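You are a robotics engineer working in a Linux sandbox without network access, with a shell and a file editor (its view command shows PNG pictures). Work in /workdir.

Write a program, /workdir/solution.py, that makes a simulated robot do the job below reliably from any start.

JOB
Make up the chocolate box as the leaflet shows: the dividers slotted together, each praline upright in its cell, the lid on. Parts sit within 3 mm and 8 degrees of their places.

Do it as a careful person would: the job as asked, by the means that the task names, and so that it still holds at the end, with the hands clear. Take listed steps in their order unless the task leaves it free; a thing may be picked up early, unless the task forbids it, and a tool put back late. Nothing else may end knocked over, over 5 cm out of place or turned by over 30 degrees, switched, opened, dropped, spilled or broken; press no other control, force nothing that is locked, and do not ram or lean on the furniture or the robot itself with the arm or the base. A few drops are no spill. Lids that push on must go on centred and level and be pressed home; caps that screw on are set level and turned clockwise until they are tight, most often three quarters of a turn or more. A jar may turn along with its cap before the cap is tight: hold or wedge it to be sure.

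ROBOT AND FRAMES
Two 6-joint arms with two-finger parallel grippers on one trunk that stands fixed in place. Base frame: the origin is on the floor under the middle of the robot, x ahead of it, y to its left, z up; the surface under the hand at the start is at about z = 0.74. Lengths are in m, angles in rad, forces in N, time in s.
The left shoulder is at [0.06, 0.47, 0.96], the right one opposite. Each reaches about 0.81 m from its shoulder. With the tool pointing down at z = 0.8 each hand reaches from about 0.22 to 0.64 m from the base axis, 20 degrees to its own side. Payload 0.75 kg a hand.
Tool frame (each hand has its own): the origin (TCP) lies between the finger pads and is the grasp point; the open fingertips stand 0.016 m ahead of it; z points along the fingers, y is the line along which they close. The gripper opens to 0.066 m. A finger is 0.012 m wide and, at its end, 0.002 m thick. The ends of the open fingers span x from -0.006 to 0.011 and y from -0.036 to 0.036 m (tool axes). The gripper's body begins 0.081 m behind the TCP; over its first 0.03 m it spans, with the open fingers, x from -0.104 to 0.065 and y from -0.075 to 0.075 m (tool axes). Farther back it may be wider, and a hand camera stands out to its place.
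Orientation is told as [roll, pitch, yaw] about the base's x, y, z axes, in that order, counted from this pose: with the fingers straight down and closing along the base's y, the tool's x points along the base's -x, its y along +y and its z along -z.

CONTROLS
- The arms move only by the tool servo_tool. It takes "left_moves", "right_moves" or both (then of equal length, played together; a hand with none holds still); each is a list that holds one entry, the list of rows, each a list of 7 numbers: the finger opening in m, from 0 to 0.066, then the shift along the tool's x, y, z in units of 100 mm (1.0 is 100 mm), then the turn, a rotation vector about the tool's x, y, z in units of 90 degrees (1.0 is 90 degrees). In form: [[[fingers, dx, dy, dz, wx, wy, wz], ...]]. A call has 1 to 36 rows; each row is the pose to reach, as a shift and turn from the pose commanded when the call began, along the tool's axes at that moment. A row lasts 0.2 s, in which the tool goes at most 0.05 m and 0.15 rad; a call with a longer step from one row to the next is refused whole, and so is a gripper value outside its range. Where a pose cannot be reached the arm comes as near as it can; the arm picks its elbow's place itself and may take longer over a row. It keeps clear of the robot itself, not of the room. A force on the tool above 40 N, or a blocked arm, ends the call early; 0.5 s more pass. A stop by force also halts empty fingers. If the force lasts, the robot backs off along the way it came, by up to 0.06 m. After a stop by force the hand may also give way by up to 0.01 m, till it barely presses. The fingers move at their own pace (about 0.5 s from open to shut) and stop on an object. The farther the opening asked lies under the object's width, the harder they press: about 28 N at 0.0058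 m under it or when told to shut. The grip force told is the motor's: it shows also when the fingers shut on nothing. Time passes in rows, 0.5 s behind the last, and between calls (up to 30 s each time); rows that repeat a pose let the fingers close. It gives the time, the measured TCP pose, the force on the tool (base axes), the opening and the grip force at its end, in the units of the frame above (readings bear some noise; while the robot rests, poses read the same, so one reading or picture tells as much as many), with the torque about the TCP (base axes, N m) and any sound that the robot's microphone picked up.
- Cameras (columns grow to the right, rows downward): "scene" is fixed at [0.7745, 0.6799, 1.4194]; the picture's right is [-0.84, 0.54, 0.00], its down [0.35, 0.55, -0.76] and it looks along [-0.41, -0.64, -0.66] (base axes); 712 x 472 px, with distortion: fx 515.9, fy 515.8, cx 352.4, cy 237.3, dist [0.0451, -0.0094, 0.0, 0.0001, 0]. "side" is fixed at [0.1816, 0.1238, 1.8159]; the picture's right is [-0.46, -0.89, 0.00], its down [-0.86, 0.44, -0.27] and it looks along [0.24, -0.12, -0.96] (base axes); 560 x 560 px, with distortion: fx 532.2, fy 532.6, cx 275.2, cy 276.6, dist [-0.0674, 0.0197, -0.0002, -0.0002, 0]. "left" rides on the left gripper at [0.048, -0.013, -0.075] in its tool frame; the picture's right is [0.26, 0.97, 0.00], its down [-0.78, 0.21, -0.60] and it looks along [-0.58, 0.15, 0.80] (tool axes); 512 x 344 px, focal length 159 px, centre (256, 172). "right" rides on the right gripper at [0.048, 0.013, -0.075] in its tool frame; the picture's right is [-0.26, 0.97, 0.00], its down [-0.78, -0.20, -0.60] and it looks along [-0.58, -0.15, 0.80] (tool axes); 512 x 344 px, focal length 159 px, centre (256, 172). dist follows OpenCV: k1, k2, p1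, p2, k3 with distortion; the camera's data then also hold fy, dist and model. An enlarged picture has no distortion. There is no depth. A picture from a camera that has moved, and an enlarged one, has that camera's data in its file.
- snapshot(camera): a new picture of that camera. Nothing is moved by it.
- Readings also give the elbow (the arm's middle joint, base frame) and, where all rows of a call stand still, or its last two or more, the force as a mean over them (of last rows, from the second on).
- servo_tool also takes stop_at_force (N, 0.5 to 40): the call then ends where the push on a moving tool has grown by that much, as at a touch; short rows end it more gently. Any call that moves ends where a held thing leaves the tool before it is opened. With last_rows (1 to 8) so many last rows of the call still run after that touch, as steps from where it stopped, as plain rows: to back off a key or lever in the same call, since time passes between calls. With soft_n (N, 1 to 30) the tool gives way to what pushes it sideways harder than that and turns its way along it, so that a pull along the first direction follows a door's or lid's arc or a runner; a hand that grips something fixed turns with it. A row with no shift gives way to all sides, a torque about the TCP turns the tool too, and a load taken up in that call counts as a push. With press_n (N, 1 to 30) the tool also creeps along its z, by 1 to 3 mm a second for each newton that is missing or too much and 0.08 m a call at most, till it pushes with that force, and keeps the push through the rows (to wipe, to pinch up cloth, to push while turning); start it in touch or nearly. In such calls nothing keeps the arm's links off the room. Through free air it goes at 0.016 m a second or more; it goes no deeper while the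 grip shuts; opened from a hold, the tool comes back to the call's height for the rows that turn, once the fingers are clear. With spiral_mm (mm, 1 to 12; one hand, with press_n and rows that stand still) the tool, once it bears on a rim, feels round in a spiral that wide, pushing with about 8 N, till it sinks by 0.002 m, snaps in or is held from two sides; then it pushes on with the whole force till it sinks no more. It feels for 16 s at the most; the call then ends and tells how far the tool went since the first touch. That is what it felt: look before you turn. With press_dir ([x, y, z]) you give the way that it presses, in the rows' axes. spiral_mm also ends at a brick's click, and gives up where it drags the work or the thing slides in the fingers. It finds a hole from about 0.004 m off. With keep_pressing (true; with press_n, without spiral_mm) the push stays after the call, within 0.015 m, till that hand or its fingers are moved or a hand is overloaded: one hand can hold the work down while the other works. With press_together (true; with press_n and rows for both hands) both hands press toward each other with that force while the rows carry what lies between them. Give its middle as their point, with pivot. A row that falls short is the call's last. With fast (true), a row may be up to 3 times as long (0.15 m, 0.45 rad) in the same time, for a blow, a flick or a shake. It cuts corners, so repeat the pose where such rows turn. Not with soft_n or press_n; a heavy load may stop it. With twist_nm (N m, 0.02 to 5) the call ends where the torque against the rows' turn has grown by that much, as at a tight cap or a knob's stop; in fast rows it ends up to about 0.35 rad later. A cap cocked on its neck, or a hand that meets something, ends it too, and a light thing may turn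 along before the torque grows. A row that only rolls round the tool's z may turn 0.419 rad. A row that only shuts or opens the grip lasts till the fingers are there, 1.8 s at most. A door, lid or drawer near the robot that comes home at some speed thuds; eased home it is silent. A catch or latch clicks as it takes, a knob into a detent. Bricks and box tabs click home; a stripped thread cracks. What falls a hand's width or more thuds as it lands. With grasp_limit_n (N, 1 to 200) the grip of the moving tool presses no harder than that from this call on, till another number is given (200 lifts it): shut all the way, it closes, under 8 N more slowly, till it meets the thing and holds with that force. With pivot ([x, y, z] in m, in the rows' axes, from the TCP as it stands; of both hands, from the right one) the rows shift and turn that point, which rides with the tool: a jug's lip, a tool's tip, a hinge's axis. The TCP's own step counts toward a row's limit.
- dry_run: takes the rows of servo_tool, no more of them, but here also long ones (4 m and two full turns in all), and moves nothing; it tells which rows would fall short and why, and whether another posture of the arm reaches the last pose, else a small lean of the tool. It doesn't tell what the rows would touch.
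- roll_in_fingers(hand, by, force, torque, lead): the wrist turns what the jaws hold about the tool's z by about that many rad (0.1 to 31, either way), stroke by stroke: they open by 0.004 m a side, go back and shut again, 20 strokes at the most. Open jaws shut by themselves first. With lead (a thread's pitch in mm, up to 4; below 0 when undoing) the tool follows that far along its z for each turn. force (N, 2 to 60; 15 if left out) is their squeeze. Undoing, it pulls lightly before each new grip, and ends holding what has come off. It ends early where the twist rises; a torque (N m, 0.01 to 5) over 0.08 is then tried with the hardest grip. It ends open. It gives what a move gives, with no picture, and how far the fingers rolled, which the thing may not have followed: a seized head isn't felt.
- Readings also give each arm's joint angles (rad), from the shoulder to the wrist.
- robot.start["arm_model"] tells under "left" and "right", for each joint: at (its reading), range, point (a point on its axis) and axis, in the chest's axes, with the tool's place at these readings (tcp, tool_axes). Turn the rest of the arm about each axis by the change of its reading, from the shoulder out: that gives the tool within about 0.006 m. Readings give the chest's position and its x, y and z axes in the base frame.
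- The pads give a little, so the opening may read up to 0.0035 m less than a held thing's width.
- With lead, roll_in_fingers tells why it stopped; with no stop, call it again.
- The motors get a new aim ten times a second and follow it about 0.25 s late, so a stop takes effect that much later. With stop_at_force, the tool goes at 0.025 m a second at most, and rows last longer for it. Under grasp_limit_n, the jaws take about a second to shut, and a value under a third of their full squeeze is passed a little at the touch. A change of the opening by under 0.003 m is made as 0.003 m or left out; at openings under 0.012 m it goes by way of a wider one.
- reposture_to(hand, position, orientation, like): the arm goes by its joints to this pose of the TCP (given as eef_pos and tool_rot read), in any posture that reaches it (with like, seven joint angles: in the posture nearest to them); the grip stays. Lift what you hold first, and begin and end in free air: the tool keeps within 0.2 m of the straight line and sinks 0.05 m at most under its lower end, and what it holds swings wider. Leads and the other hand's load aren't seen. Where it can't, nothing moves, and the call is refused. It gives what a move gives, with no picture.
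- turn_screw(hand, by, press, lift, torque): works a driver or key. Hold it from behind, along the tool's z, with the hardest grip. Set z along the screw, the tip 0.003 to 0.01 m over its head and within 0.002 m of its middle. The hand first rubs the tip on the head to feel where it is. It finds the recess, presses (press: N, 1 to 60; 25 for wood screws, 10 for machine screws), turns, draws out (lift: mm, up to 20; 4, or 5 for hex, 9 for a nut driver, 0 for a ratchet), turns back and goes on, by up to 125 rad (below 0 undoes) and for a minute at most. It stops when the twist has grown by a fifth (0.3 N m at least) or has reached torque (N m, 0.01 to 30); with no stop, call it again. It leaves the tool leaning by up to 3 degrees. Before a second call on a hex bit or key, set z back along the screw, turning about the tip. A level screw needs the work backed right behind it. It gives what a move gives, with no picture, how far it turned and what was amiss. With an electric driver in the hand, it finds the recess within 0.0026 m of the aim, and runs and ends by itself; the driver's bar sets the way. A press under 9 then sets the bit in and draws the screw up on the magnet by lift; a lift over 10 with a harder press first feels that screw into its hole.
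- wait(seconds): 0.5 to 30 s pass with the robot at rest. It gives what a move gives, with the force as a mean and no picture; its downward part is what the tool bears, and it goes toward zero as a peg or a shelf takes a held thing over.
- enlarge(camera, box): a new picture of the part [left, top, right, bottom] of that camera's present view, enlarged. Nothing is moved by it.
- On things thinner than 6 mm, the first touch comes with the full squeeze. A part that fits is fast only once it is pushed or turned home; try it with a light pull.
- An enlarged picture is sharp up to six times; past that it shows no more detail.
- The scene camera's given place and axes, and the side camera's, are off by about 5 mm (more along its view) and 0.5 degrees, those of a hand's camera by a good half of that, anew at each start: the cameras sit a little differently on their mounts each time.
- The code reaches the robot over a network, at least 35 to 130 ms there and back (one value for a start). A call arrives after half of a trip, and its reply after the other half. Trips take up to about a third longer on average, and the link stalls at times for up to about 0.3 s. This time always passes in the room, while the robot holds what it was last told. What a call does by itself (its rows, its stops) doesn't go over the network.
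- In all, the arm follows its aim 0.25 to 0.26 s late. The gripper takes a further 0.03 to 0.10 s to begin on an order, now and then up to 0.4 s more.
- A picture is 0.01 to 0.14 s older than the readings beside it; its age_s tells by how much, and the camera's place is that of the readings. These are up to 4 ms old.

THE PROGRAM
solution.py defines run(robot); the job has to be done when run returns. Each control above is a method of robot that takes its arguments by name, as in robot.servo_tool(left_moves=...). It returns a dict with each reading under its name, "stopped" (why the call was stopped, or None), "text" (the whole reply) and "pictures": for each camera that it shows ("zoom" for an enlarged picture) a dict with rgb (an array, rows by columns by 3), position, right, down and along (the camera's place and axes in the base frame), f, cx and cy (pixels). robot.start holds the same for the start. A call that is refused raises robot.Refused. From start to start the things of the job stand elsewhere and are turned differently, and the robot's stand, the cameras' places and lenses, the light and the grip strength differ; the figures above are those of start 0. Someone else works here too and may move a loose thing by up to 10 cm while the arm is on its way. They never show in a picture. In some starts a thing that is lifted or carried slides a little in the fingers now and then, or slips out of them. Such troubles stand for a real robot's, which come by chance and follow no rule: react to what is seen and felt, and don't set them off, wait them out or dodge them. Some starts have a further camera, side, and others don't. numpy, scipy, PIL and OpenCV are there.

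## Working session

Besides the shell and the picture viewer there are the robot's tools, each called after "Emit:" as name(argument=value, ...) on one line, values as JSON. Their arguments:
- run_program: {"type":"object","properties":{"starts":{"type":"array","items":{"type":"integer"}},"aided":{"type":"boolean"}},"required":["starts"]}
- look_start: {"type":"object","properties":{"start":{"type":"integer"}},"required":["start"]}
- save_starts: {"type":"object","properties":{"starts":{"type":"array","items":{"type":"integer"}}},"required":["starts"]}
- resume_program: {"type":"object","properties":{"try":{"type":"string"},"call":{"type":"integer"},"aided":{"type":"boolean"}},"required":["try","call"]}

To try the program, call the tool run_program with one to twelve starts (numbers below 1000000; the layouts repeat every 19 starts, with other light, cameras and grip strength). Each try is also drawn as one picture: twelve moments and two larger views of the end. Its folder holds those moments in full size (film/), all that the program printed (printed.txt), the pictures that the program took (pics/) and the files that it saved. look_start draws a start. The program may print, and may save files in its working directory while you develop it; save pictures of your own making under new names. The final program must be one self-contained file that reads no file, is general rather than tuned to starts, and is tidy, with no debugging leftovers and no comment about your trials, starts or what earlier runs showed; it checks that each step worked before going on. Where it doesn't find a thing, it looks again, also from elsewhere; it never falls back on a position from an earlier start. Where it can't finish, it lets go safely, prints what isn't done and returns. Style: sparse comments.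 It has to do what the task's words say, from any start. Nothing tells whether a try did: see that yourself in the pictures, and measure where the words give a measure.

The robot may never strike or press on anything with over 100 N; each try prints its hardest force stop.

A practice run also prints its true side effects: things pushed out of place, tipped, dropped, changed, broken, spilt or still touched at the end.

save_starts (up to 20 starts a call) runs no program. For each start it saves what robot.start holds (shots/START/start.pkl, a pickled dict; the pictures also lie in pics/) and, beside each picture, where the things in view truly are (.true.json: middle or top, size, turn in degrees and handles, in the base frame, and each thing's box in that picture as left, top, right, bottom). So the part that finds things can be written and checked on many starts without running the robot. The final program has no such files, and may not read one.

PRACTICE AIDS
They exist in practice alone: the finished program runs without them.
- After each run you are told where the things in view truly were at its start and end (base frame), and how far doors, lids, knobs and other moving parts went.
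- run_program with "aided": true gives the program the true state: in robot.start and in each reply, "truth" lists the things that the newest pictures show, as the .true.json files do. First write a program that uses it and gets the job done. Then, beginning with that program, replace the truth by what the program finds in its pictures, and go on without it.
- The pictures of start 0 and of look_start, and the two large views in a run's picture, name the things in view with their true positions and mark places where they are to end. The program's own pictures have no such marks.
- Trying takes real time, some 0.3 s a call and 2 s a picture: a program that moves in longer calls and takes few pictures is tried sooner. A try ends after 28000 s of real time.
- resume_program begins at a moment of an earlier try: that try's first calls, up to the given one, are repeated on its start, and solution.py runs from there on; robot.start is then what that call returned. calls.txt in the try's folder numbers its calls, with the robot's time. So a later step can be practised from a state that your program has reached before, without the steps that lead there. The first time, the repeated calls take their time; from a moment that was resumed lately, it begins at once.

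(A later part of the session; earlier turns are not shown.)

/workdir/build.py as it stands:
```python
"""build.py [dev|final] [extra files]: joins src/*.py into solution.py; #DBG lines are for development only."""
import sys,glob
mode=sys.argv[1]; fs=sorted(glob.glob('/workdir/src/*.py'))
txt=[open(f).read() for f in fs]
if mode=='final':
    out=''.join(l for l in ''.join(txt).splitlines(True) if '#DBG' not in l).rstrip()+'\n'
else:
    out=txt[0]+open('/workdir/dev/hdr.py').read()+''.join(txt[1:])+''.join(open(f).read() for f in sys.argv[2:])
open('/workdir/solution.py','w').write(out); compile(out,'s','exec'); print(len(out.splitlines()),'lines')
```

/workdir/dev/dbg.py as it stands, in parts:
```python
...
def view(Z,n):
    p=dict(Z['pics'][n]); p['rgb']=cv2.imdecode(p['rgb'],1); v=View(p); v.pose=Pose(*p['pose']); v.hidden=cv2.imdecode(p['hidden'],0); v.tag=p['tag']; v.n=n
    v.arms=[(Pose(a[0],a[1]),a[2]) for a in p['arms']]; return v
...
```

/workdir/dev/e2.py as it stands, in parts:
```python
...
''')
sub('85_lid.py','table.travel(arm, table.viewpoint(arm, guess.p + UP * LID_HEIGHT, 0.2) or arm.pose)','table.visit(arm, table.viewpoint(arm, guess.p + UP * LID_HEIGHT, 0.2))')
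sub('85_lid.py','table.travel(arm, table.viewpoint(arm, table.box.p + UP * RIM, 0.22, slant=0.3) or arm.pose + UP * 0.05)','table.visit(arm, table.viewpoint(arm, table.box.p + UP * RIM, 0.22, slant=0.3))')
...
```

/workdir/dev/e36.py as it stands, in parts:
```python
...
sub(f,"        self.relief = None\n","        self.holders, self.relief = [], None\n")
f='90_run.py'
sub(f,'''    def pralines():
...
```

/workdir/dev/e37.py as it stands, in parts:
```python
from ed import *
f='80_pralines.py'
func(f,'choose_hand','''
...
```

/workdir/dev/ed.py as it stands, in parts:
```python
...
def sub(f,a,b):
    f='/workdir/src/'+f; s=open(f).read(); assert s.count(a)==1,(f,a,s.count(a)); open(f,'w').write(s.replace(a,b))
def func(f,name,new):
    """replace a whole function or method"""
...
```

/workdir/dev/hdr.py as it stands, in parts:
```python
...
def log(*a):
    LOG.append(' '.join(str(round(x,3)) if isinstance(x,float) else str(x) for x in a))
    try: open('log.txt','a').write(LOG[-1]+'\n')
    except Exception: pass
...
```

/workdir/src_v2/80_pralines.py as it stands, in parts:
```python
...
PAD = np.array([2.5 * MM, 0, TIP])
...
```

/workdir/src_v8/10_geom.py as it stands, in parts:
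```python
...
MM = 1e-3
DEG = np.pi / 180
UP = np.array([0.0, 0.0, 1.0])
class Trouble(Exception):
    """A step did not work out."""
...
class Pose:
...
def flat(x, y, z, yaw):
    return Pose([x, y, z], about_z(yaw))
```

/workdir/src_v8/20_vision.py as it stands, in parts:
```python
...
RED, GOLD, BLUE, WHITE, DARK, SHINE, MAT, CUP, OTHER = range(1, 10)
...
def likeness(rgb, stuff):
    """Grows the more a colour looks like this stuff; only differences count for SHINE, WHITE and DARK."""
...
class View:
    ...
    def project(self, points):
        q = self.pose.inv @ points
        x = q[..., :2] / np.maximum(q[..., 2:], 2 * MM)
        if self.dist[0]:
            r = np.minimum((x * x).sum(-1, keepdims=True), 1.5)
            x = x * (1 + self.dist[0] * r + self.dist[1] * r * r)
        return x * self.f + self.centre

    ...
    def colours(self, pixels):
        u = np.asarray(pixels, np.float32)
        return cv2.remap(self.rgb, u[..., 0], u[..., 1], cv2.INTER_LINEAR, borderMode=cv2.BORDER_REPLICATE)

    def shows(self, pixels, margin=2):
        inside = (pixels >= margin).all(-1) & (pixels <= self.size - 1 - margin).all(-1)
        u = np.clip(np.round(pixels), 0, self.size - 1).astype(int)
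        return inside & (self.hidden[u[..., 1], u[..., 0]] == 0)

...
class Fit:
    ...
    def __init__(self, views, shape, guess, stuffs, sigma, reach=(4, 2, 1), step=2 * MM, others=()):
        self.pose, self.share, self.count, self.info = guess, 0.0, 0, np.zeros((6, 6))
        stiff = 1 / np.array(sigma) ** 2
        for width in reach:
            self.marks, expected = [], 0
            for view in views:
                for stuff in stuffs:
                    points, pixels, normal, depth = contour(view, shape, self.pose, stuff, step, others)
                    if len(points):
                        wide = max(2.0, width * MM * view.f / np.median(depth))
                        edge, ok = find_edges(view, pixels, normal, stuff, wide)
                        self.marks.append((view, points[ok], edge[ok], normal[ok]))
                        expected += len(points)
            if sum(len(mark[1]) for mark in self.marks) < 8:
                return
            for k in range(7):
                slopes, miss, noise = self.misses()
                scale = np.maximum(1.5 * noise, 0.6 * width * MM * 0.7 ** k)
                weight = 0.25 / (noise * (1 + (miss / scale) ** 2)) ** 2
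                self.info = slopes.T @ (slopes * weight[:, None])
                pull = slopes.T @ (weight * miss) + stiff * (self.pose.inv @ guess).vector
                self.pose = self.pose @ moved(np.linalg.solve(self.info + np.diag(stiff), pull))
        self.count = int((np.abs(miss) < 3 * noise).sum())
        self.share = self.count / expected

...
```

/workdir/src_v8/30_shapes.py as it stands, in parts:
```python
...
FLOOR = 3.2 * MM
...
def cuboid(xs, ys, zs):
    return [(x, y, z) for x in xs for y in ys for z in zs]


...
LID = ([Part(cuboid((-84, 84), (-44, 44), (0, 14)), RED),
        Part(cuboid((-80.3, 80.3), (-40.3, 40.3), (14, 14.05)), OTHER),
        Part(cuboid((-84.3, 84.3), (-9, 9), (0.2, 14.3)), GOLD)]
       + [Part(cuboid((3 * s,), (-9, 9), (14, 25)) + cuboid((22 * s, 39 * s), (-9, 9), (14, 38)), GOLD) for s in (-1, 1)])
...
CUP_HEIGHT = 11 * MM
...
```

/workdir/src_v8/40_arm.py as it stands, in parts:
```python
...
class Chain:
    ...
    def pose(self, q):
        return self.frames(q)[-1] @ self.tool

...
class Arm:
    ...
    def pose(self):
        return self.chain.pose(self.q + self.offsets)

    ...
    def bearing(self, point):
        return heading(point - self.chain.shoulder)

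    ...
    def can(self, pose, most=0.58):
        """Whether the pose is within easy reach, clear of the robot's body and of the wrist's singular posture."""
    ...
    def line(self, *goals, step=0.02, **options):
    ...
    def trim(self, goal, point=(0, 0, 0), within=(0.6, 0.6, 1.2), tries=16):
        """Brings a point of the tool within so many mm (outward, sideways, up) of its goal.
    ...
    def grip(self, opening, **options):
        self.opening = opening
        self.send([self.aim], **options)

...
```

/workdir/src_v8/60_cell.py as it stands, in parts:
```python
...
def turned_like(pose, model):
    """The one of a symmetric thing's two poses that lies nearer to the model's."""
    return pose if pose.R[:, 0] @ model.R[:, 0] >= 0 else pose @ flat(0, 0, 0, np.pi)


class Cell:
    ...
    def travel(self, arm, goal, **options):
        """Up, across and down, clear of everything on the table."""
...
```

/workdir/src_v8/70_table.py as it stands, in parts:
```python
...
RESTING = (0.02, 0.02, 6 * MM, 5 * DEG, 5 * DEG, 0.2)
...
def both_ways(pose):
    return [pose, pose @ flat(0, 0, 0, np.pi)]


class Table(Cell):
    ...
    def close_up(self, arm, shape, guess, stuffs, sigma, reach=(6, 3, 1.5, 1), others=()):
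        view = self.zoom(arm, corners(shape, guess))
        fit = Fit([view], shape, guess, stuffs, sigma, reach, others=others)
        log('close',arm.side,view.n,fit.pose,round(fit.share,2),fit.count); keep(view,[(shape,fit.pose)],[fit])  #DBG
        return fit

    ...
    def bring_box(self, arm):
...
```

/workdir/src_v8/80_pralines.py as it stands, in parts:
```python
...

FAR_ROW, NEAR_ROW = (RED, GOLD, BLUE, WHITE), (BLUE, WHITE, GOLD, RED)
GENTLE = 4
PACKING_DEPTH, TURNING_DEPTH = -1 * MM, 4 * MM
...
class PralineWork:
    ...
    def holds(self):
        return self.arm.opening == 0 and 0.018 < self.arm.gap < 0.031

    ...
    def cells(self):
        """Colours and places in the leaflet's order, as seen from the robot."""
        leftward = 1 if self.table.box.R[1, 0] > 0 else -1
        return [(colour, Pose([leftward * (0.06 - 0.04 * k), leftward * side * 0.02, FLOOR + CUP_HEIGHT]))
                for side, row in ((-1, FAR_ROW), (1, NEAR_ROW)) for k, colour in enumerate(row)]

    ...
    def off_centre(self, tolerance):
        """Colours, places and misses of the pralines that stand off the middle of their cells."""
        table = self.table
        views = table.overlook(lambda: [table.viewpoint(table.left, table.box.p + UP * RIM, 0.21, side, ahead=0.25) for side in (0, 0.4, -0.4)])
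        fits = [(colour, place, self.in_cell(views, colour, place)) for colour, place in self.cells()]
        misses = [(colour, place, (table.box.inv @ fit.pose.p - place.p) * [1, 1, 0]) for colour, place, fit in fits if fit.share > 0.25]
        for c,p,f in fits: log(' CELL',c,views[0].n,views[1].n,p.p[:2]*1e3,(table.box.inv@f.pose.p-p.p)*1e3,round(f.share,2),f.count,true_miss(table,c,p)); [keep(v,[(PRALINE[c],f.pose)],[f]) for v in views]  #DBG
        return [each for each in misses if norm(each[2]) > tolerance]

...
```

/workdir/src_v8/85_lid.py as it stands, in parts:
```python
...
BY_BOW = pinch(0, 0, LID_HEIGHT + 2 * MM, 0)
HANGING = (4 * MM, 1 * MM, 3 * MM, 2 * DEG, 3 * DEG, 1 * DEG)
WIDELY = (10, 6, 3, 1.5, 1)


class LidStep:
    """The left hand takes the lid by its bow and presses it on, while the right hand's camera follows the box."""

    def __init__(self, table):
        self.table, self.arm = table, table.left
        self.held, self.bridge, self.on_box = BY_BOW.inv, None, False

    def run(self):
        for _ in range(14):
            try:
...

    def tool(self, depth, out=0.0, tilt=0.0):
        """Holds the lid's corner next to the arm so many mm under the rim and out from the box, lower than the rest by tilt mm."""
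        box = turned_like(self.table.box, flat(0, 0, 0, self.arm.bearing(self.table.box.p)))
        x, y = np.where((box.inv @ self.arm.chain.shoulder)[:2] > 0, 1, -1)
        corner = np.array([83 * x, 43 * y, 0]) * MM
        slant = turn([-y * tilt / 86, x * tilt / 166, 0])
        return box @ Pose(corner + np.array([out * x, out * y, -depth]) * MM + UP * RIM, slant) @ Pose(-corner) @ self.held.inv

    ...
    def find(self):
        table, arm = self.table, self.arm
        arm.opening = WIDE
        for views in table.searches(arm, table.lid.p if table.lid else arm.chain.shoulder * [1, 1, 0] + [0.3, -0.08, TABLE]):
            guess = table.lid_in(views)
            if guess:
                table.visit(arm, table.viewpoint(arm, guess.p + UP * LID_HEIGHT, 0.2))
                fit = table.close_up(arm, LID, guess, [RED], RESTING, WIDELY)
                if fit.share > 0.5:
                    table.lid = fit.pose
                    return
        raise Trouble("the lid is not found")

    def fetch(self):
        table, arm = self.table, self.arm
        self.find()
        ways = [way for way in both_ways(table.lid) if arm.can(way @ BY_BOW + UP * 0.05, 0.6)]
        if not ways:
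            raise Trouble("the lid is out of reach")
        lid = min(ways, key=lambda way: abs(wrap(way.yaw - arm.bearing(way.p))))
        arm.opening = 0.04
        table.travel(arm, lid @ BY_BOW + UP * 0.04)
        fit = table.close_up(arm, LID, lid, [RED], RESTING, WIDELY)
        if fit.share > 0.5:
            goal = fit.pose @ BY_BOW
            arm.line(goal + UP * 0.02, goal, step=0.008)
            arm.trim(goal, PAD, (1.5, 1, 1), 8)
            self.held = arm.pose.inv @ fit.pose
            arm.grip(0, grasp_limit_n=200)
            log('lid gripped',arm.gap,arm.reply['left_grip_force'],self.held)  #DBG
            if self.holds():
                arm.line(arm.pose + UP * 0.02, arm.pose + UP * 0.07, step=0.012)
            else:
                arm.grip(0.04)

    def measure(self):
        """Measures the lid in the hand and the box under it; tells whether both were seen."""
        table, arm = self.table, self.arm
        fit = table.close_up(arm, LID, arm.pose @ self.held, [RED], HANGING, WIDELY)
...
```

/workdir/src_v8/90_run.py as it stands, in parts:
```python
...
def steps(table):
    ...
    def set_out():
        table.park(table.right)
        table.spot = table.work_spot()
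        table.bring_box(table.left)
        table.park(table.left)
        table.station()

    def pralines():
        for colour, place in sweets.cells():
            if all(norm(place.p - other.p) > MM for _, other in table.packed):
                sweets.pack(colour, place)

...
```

```bash
cd /workdir && cat > dev/e61.py <<'EOF'
from ed import *
sub('20_vision.py', "        self.pose, self.share, self.count, self.info = guess, 0.0, 0, np.zeros((6, 6))\n", "        self.views, self.pose, self.share, self.count, self.info = views, guess, 0.0, 0, np.zeros((6, 6))\n")
sub('80_pralines.py', """FAR_ROW, NEAR_ROW = (RED, GOLD, BLUE, WHITE), (BLUE, WHITE, GOLD, RED)
""", """# As the leaflet shows it: the box's x runs to the right, and the far row comes first.
FILLING = [(colour, Pose([0.04 * k - 0.06, y, FLOOR + CUP_HEIGHT]))
           for y, row in ((0.02, (RED, GOLD, BLUE, WHITE)), (-0.02, (BLUE, WHITE, GOLD, RED))) for k, colour in enumerate(row)]
""")
func('80_pralines.py','cells',None)
sub('80_pralines.py', "for colour, place in self.cells()]", "for colour, place in FILLING]")
sub('90_run.py', "for colour, place in sweets.cells():", "for colour, place in FILLING:")
sub('90_run.py', """        table.bring_box(table.left)
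""", """        table.bring_box(table.left)
        table.box = turned_like(table.box, flat(0, 0, 0, -np.pi / 2))
""")
sub('85_lid.py', """class LidStep:
""", '''def by_print(view, lid):
    """The lid's pose with the roses at its edge toward -y; the leaflet has them over the near row."""
    strip = np.array(cuboid(range(-70, 71, 2), range(-37, -27, 2), (14,))) * MM

    def redness(pose):
        pixels = view.project(pose @ strip)[None]
        return (likeness(view.colours(pixels), RED) * view.shows(pixels)).sum()

    log('print',[round(float(redness(p))) for p in both_ways(lid)])  #DBG
    return max(both_ways(lid), key=redness)


class LidStep:
''')
sub('85_lid.py', '''    def tool(self, depth, out=0.0, tilt=0.0):
''', '''    def facing(self):
        return turned_like(self.table.box, flat(0, 0, 0, self.arm.bearing(self.table.box.p)))

    def tool(self, depth, out=0.0, tilt=0.0):
''')
sub('85_lid.py', """        box = turned_like(self.table.box, flat(0, 0, 0, self.arm.bearing(self.table.box.p)))
""", """        box = self.facing()
""")
sub('85_lid.py', "                    table.lid = fit.pose\n", "                    table.lid = by_print(*fit.views, fit.pose)\n")
func('85_lid.py','fetch','''
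    def fetch(self):
        """Takes the lid the way round that it has to go on; beyond the wrist's range, the closing fingers turn it a little."""
        table, arm = self.table, self.arm
        self.find()
        lid = table.lid @ table.box.inv @ self.facing()
        twists = [flat(0, 0, 0, angle * DEG) for angle in (0, 7, -7, 15, -15, 180)]
        twist = next((each for each in twists if all(arm.can(lid @ each @ BY_BOW + UP * up, 0.6) for up in (0, 0.05))), None)
        if twist is None:
            raise Trouble("the lid is out of reach")
        arm.opening = 0.04
        table.travel(arm, lid @ twist @ BY_BOW + UP * 0.04)
        fit = table.close_up(arm, LID, lid, [RED], RESTING, WIDELY)
        if fit.share > 0.5:
            goal = fit.pose @ twist @ BY_BOW
            arm.line(goal + UP * 0.02, goal, step=0.008)
            arm.trim(goal, PAD, (1.5, 1, 1), 8)
            self.held = arm.pose.inv @ fit.pose @ twist
            arm.grip(0, grasp_limit_n=200)
            log('lid gripped',arm.gap,arm.reply['left_grip_force'],self.held,round(twist.yaw/DEG),arm.q/DEG)  #DBG
            if self.holds():
                arm.line(arm.pose + UP * 0.02, arm.pose + UP * 0.07, step=0.012)
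            else:
                arm.grip(0.04)
''')
EOF
cd dev && PYTHONPATH=. python3 e61.py && cd .. && grep -n "cells()\|FAR_ROW" src/*.py dev/hdr.py; sed -n 1,16p src/80_pralines.py; ls dev/x*.py; cat dev/x12.py; grep -l LidStep dev/x*.py
```

```text
# ---------------------------------------------------------------- pralines

# As the leaflet shows it: the box's x runs to the right, and the far row comes first.
FILLING = [(colour, Pose([0.04 * k - 0.06, y, FLOOR + CUP_HEIGHT]))
           for y, row in ((0.02, (RED, GOLD, BLUE, WHITE)), (-0.02, (BLUE, WHITE, GOLD, RED))) for k, colour in enumerate(row)]
GENTLE = 4
PACKING_DEPTH, TURNING_DEPTH = -1 * MM, 4 * MM
YAWS = np.arange(0, 360, 7.5) * DEG
UPRIGHT = 14 * DEG
IN_CELL = (4 * MM, 4 * MM, 0.3 * MM, 0.01, 0.01, 1e-3)


def around(centre, R, depth):
    """Tool pose whose fingertips reach depth past the centre."""
    return Pose(centre - R @ (PAD - [0, 0, depth]), R)

dev/x1.py
dev/x10.py
dev/x11.py
dev/x12.py
dev/x13.py
dev/x2.py
dev/x20.py
dev/x3.py
dev/x4.py
dev/x5.py
dev/x6.py
dev/x7.py
dev/x8.py
dev/x9.py
_rel=PralineWork.release
RNG=None
def _release(self,place,R):
    global RNG
    if RNG is None: RNG=np.random.default_rng(int(abs(self.table.box.p[0])*1e7))
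    a,r=RNG.uniform(0,2*np.pi),RNG.uniform(2.2,4.8)*MM
    e=np.array([np.cos(a),np.sin(a),0])*r
    self.held.p=self.held.p-R.T@(self.table.box.R@e)
    log('  OFFSET',e*1e3)
    return _rel(self,place,R)
PralineWork.release=_release
dev/x6.py
```

```bash
cd /workdir && cat > dev/e62.py <<'EOF'
from ed import *
sub('85_lid.py', """        twists = [flat(0, 0, 0, angle * DEG) for angle in (0, 7, -7, 15, -15, 180)]
        twist = next((each for each in twists if""", """        twist = next((each for each in TWISTS if""")
sub('85_lid.py', """WIDELY = (10, 6, 3, 1.5, 1)
""", """WIDELY = (10, 6, 3, 1.5, 1)
TWISTS = [flat(0, 0, 0, angle * DEG) for angle in (0, 7, -7, 15, -15, 180)]
""")
EOF
cd dev && PYTHONPATH=. python3 e62.py && cat > x21.py <<'EOF'

_steps=steps
def steps(table):
    S=_steps(table)
    k=1 if int(table.left.q[0]*1e4)%2 else -1
    TWISTS[:0]=[flat(0,0,0,k*15*DEG),flat(0,0,0,-k*15*DEG)]
    return [S[0],S[1],S[3],S[-1]]
EOF
cd .. && python3 build.py dev dev/x21.py
```

```text
2245 lines
```

Emit:
run_program(starts=[2,5,7,8,11,16], aided=true)

```text
start 2: the program ran to its end; ended at 238 s after 163 calls; force stops 0; side effects: none; picture: runs/039_start2/film.png
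truly, at the start (base frame, m): chocolate box middle [0.465, 0.044, 0.755], turned -91.0 degrees; long divider middle [0.55, 0.292, 0.756], turned -90.0 degrees; short divider middle [0.48, 0.372, 0.756], turned -90.0 degrees; short divider middle [0.479, 0.252, 0.756], turned -90.0 degrees; short divider middle [0.414, 0.243, 0.756], turned -90.0 degrees; red praline middle [0.318, -0.335, 0.756], turned 123.0 degrees; gold praline middle [0.449, -0.388, 0.753], turned -113.0 degrees; blue praline middle [0.52, -0.281, 0.757], turned -40.0 degrees; white praline middle [0.332, -0.274, 0.756], turned 103.0 degrees; blue praline middle [0.396, -0.355, 0.757], turned -33.0 degrees; white praline middle [0.313, -0.232, 0.756], turned -174.0 degrees; gold praline middle [0.435, -0.196, 0.756], turned -34.0 degrees; red praline middle [0.586, -0.277, 0.756], turned 94.0 degrees; chocolate box lid middle [0.312, 0.249, 0.764], turned 93.0 degrees; chocolate box parts board middle [0.448, -0.24, 0.743], turned -90.0 degrees; chocolate box parts board middle [0.435, 0.313, 0.746], turned -90.0 degrees
truly, at the end (base frame, m): chocolate box middle [0.31, 0.028, 0.755], turned -90.0 degrees; long divider middle [0.55, 0.292, 0.756], turned -90.0 degrees; short divider middle [0.48, 0.372, 0.756], turned -90.0 degrees; short divider middle [0.479, 0.252, 0.756], turned -90.0 degrees; short divider middle [0.414, 0.243, 0.756], turned -90.0 degrees; red praline middle [0.318, -0.335, 0.756], turned 123.0 degrees; gold praline middle [0.449, -0.388, 0.753], turned -113.0 degrees; blue praline middle [0.52, -0.281, 0.757], turned -40.0 degrees; white praline middle [0.332, -0.274, 0.756], turned 103.0 degrees; blue praline middle [0.396, -0.355, 0.757], turned -33.0 degrees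; white praline middle [0.313, -0.232, 0.756], turned -174.0 degrees; gold praline middle [0.435, -0.196, 0.756], turned -34.0 degrees; red praline middle [0.586, -0.277, 0.756], turned 94.0 degrees; chocolate box lid middle [0.309, 0.028, 0.776], turned -90.0 degrees; chocolate box parts board middle [0.435, 0.313, 0.746], turned -90.0 degrees; chocolate box parts board middle [0.448, -0.24, 0.743], turned -90.0 degrees
The chocolate box is made up.

start 5: the program ran to its end; ended at 245 s after 170 calls; force stops 0; side effects: none; picture: runs/039_start5/film.png
truly, at the start (base frame, m): chocolate box middle [0.491, 0.096, 0.755], turned -26.0 degrees; long divider middle [0.571, 0.342, 0.756], turned -87.0 degrees; short divider middle [0.497, 0.417, 0.756], turned -87.0 degrees; short divider middle [0.504, 0.298, 0.756], turned -87.0 degrees; short divider middle [0.44, 0.284, 0.756], turned -87.0 degrees; red praline middle [0.36, -0.317, 0.756], turned -16.0 degrees; gold praline middle [0.561, -0.235, 0.756], turned -120.0 degrees; blue praline middle [0.465, -0.129, 0.757], turned 67.0 degrees; white praline middle [0.597, -0.032, 0.75], turned 165.0 degrees; blue praline middle [0.448, -0.336, 0.757], turned 11.0 degrees; white praline middle [0.573, -0.172, 0.756], turned 21.0 degrees; gold praline middle [0.467, -0.278, 0.756], turned -116.0 degrees; red praline middle [0.3, -0.324, 0.756], turned -123.0 degrees; chocolate box lid middle [0.374, 0.418, 0.765], turned -174.0 degrees; chocolate box parts board middle [0.443, -0.208, 0.743], turned -91.0 degrees
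truly, at the end (base frame, m): chocolate box middle [0.311, 0.026, 0.755], turned -89.0 degrees; long divider middle [0.571, 0.342, 0.756], turned -87.0 degrees; short divider middle [0.497, 0.417, 0.756], turned -87.0 degrees; short divider middle [0.504, 0.298, 0.756], turned -87.0 degrees; short divider middle [0.44, 0.284, 0.756], turned -87.0 degrees; red praline middle [0.36, -0.317, 0.756], turned -16.0 degrees; gold praline middle [0.561, -0.235, 0.756], turned -120.0 degrees; blue praline middle [0.465, -0.129, 0.757], turned 67.0 degrees; white praline middle [0.597, -0.032, 0.75], turned 165.0 degrees; blue praline middle [0.448, -0.336, 0.757], turned 11.0 degrees; white praline middle [0.573, -0.172, 0.756], turned 21.0 degrees; gold praline middle [0.467, -0.278, 0.756], turned -116.0 degrees; red praline middle [0.3, -0.324, 0.756], turned -123.0 degrees; chocolate box lid middle [0.311, 0.026, 0.776], turned -89.0 degrees; chocolate box parts board middle [0.455, 0.355, 0.746], turned -87.0 degrees; chocolate box parts board middle [0.443, -0.208, 0.743], turned -91.0 degrees
The chocolate box is made up.

start 7: the program ran to its end; ended at 256 s after 171 calls; force stops 0; side effects: none; picture: runs/039_start7/film.png
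truly, at the start (base frame, m): chocolate box middle [0.497, 0.159, 0.755], turned -170.0 degrees; long divider middle [0.563, 0.4, 0.756], turned -89.0 degrees; short divider middle [0.492, 0.48, 0.756], turned -89.0 degrees; short divider middle [0.493, 0.36, 0.756], turned -89.0 degrees; short divider middle [0.428, 0.349, 0.756], turned -89.0 degrees; red praline middle [0.461, -0.217, 0.756], turned -42.0 degrees; gold praline middle [0.275, -0.088, 0.752], turned 93.0 degrees; blue praline middle [0.625, -0.021, 0.75], turned -8.0 degrees; white praline middle [0.558, -0.093, 0.756], turned 44.0 degrees; blue praline middle [0.404, -0.15, 0.757], turned -157.0 degrees; white praline middle [0.518, -0.24, 0.756], turned -8.0 degrees; gold praline middle [0.303, -0.133, 0.756], turned -149.0 degrees; red praline middle [0.486, -0.09, 0.756], turned -13.0 degrees; chocolate box lid middle [0.323, 0.502, 0.764], turned 88.0 degrees; chocolate box parts board middle [0.45, -0.163, 0.743], turned -87.0 degrees; chocolate box parts board middle [0.448, 0.419, 0.746], turned -89.0 degrees
truly, at the end (base frame, m): chocolate box middle [0.361, 0.064, 0.755], turned 150.0 degrees; long divider middle [0.563, 0.4, 0.756], turned -89.0 degrees; short divider middle [0.493, 0.479, 0.756], turned -89.0 degrees; short divider middle [0.494, 0.359, 0.756], turned -89.0 degrees; short divider middle [0.429, 0.349, 0.756], turned -89.0 degrees; red praline middle [0.461, -0.217, 0.756], turned -42.0 degrees; gold praline middle [0.275, -0.088, 0.752], turned 93.0 degrees; blue praline middle [0.625, -0.021, 0.75], turned -8.0 degrees; white praline middle [0.558, -0.093, 0.756], turned 44.0 degrees; blue praline middle [0.404, -0.15, 0.757], turned -157.0 degrees; white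 praline middle [0.518, -0.24, 0.756], turned -8.0 degrees; gold praline middle [0.303, -0.133, 0.756], turned -149.0 degrees; red praline middle [0.486, -0.09, 0.756], turned -13.0 degrees; chocolate box lid middle [0.36, 0.064, 0.776], turned -30.0 degrees; chocolate box parts board middle [0.448, 0.419, 0.746], turned -89.0 degrees; chocolate box parts board middle [0.45, -0.163, 0.743], turned -87.0 degrees
The chocolate box is made up.

start 8: the program ran to its end; ended at 244 s after 164 calls; force stops 0; side effects: none; picture: runs/039_start8/film.png
truly, at the start (base frame, m): chocolate box middle [0.507, 0.097, 0.755], turned -91.0 degrees; long divider middle [0.558, 0.419, 0.756], turned -80.0 degrees; short divider middle [0.475, 0.486, 0.756], turned -80.0 degrees; short divider middle [0.495, 0.368, 0.756], turned -80.0 degrees; short divider middle [0.433, 0.347, 0.756], turned -80.0 degrees; red praline middle [0.596, -0.018, 0.754], turned 32.0 degrees; gold praline middle [0.523, -0.171, 0.756], turned 20.0 degrees; blue praline middle [0.292, -0.057, 0.757], turned 137.0 degrees; white praline middle [0.322, -0.097, 0.756], turned -87.0 degrees; blue praline middle [0.568, -0.212, 0.757], turned 167.0 degrees; white praline middle [0.325, -0.231, 0.756], turned 178.0 degrees; gold praline middle [0.366, -0.046, 0.756], turned -95.0 degrees; red praline middle [0.393, -0.205, 0.756], turned 65.0 degrees; chocolate box lid middle [0.364, 0.331, 0.765], turned 91.0 degrees; chocolate box parts board middle [0.453, -0.169, 0.743], turned -83.0 degrees; chocolate box parts board middle [0.441, 0.42, 0.746], turned -80.0 degrees
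truly, at the end (base frame, m): chocolate box middle [0.364, 0.059, 0.755], turned -29.0 degrees; long divider middle [0.558, 0.419, 0.756], turned -80.0 degrees; short divider middle [0.475, 0.486, 0.756], turned -80.0 degrees; short divider middle [0.495, 0.368, 0.756], turned -80.0 degrees; short divider middle [0.433, 0.347, 0.756], turned -80.0 degrees; red praline middle [0.596, -0.018, 0.754], turned 32.0 degrees; gold praline middle [0.523, -0.171, 0.756], turned 20.0 degrees; blue praline middle [0.292, -0.057, 0.757], turned 137.0 degrees; white praline middle [0.322, -0.097, 0.756], turned -87.0 degrees; blue praline middle [0.568, -0.212, 0.757], turned 167.0 degrees; white praline middle [0.325, -0.231, 0.756], turned 178.0 degrees; gold praline middle [0.366, -0.046, 0.756], turned -95.0 degrees; red praline middle [0.393, -0.205, 0.756], turned 65.0 degrees; chocolate box lid middle [0.364, 0.059, 0.776], turned -29.0 degrees; chocolate box parts board middle [0.441, 0.42, 0.746], turned -80.0 degrees; chocolate box parts board middle [0.453, -0.169, 0.743], turned -83.0 degrees
The chocolate box is made up.

start 11: the program ran to its end; ended at 247 s after 162 calls; force stops 0; side effects: none; picture: runs/039_start11/film.png
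truly, at the start (base frame, m): chocolate box middle [0.428, 0.139, 0.755], turned -126.0 degrees; long divider middle [0.517, 0.431, 0.756], turned -79.0 degrees; short divider middle [0.433, 0.496, 0.756], turned -79.0 degrees; short divider middle [0.455, 0.378, 0.756], turned -79.0 degrees; short divider middle [0.393, 0.356, 0.756], turned -79.0 degrees; red praline middle [0.558, 0.011, 0.754], turned -88.0 degrees; gold praline middle [0.312, -0.265, 0.756], turned -143.0 degrees; blue praline middle [0.399, -0.248, 0.757], turned 4.0 degrees; white praline middle [0.31, -0.035, 0.756], turned 141.0 degrees; blue praline middle [0.363, -0.205, 0.757], turned -176.0 degrees; white praline middle [0.473, -0.224, 0.756], turned -6.0 degrees; gold praline middle [0.472, -0.013, 0.756], turned 63.0 degrees; red praline middle [0.274, -0.144, 0.756], turned 13.0 degrees; chocolate box lid middle [0.303, 0.51, 0.765], turned 91.0 degrees; chocolate box parts board middle [0.407, -0.141, 0.743], turned -88.0 degrees; chocolate box parts board middle [0.4, 0.429, 0.746], turned -79.0 degrees
truly, at the end (base frame, m): chocolate box middle [0.314, 0.077, 0.755], turned 150.0 degrees; long divider middle [0.517, 0.431, 0.756], turned -79.0 degrees; short divider middle [0.433, 0.496, 0.756], turned -79.0 degrees; short divider middle [0.455, 0.378, 0.756], turned -79.0 degrees; short divider middle [0.393, 0.356, 0.756], turned -79.0 degrees; red praline middle [0.558, 0.011, 0.754], turned -88.0 degrees; gold praline middle [0.312, -0.265, 0.756], turned -143.0 degrees; blue praline middle [0.399, -0.248, 0.757], turned 4.0 degrees; white praline middle [0.31, -0.035, 0.756], turned 141.0 degrees; blue praline middle [0.363, -0.205, 0.757], turned -176.0 degrees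; white praline middle [0.473, -0.224, 0.756], turned -6.0 degrees; gold praline middle [0.472, -0.013, 0.756], turned 63.0 degrees; red praline middle [0.274, -0.144, 0.756], turned 13.0 degrees; chocolate box lid middle [0.314, 0.077, 0.776], turned -30.0 degrees; chocolate box parts board middle [0.4, 0.429, 0.746], turned -79.0 degrees; chocolate box parts board middle [0.407, -0.141, 0.743], turned -88.0 degrees
The chocolate box is made up.

start 16: the program ran to its end; ended at 243 s after 163 calls; force stops 0; side effects: none; picture: runs/039_start16/film.png
truly, at the start (base frame, m): chocolate box middle [0.522, 0.086, 0.755], turned 147.0 degrees; long divider middle [0.551, 0.313, 0.756], turned -99.0 degrees; short divider middle [0.494, 0.403, 0.756], turned -99.0 degrees; short divider middle [0.475, 0.285, 0.756], turned -99.0 degrees; short divider middle [0.409, 0.285, 0.756], turned -99.0 degrees; red praline middle [0.496, -0.109, 0.756], turned -31.0 degrees; gold praline middle [0.403, -0.293, 0.756], turned 30.0 degrees; blue praline middle [0.426, -0.34, 0.757], turned -130.0 degrees; white praline middle [0.308, -0.102, 0.756], turned -29.0 degrees; blue praline middle [0.448, -0.207, 0.757], turned 30.0 degrees; white praline middle [0.52, -0.225, 0.756], turned -176.0 degrees; gold praline middle [0.528, -0.271, 0.756], turned 79.0 degrees; red praline middle [0.574, -0.297, 0.756], turned 78.0 degrees; chocolate box lid middle [0.382, 0.475, 0.765], turned -135.0 degrees; chocolate box parts board middle [0.455, -0.225, 0.743], turned -87.0 degrees; chocolate box parts board middle [0.44, 0.351, 0.746], turned -99.0 degrees
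truly, at the end (base frame, m): chocolate box middle [0.312, 0.029, 0.755], turned 90.0 degrees; long divider middle [0.551, 0.313, 0.756], turned -99.0 degrees; short divider middle [0.494, 0.403, 0.756], turned -99.0 degrees; short divider middle [0.475, 0.285, 0.756], turned -99.0 degrees; short divider middle [0.409, 0.285, 0.756], turned -99.0 degrees; red praline middle [0.496, -0.109, 0.756], turned -31.0 degrees; gold praline middle [0.403, -0.293, 0.756], turned 30.0 degrees; blue praline middle [0.426, -0.34, 0.757], turned -130.0 degrees; white praline middle [0.308, -0.102, 0.756], turned -29.0 degrees; blue praline middle [0.448, -0.207, 0.757], turned 30.0 degrees; white praline middle [0.52, -0.225, 0.756], turned -176.0 degrees; gold praline middle [0.528, -0.271, 0.756], turned 79.0 degrees; red praline middle [0.574, -0.297, 0.756], turned 78.0 degrees; chocolate box lid middle [0.312, 0.029, 0.776], turned -90.0 degrees; chocolate box parts board middle [0.44, 0.351, 0.746], turned -99.0 degrees; chocolate box parts board middle [0.455, -0.225, 0.743], turned -87.0 degrees
The chocolate box is made up.
```

```bash
cd /workdir && python3 build.py dev; for d in runs/039_*; do echo $d; grep -E "^print|lid gripped|  held|^LID|STOP" $d/log.txt | cut -c1-190; done
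```

```text
2238 lines
runs/039_start11
print [88, 0]
lid gripped 0.018 30.2 <[ 0.9  1.2 31.9] [ -0.8 180.   -0.2]> -15 [ -9.39  10.02 143.11   0.77  26.59  68.37]
  held <[-0.9 -0.2 30.7] [  1.  179.8   1. ]>
  held <[-1.5 -0.3 30.5] [  1.1 179.7   1.4]>
LID <[0.  0.  1.2] [ 0.4  0.  -0. ]> 0.88 0.0 [([0.314, 0.077, 0.755], 150.0, 0), ([0.314, 0.077, 0.776], -30.0, 0)]
runs/039_start16
print [0, 87]
lid gripped 0.018 28.6 <[-0.   1.3 31.8] [   0.2 -179.9    0.4]> 15 [  -0.4    18.18  127.55   -1.6    33.36 -121.9 ]
  held <[-2.1  0.5 32. ] [ -4.6 179.7  -0.4]>
  held <[-2.1  0.9 31.9] [ -4.5 179.6  -0.3]>
LID <[0.  0.  0.9] [-0.1 -0.1 -0. ]> 0.88 0.0 [([0.312, 0.029, 0.755], 90.0, 0), ([0.312, 0.029, 0.776], -90.0, 0)]
runs/039_start2
print [87, 0]
lid gripped 0.018 31.8 <[-0.6 -0.2 31.5] [  0.  180.    0.4]> -15 [ 43.75  19.16 125.88  -5.44  32.33 128.52]
  held <[-4.2 -0.  31.2] [  -0.8 -179.6   -0.7]>
  held <[-4.5  0.2 31. ] [  -0.6 -179.7   -1.1]>
LID <[0. 0. 1.] [-0.2  0.2  0. ]> 0.92 0.0 [([0.31, 0.028, 0.755], -90.0, 0), ([0.309, 0.028, 0.776], -90.0, 0)]
runs/039_start5
print [0, 87]
lid gripped 0.018 33.2 <[-0.6 -0.2 31.1] [   0.1 -180.    -0.4]> 15 [   7.99   17.87  128.09    3.77   33.63 -149.78]
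  held <[-0.9 -0.  30.8] [ -2.5 179.5   1.2]>
  held <[-2.  -0.2 31.1] [ -2.2 179.9   0.9]>
LID <[0.  0.  1.2] [-0. -0. -0.]> 0.91 0.0 [([0.311, 0.026, 0.755], -89.0, 0), ([0.311, 0.026, 0.776], -89.0, 0)]
runs/039_start7
print [87, 0]
lid gripped 0.018 33.2 <[ 1.  -0.1 32.3] [ -0.3 180.    0.3]> -15 [-10.32  11.41 140.4    8.64  26.43  56.34]
  held <[ 1.4  0.6 32.1] [  2.1 179.9   0.8]>
  held <[ 1.5  0.4 32.5] [  2.1 179.9   0.7]>
LID <[0.  0.  1.1] [-0.4 -0.2 -0. ]> 0.9 0.0 [([0.361, 0.064, 0.755], 150.0, 0), ([0.36, 0.064, 0.776], -30.0, 0)]
runs/039_start8
print [89, 0]
lid gripped 0.018 33.0 <[-0.6  0.2 31.3] [  -0.3 -179.9   -0. ]> 15 [ 24.99  20.73 122.96  -1.35  37.33 129.45]
  held <[-2.1  0.7 31.3] [   4.8 -179.8   -0.5]>
  held <[-2.3  0.7 31.3] [ -4.7 179.9   0.7]>
LID <[0.  0.  0.8] [-0.2 -0.2 -0. ]> 0.86 0.0 [([0.364, 0.059, 0.755], -29.0, 0), ([0.364, 0.059, 0.776], -29.0, 0)]
```

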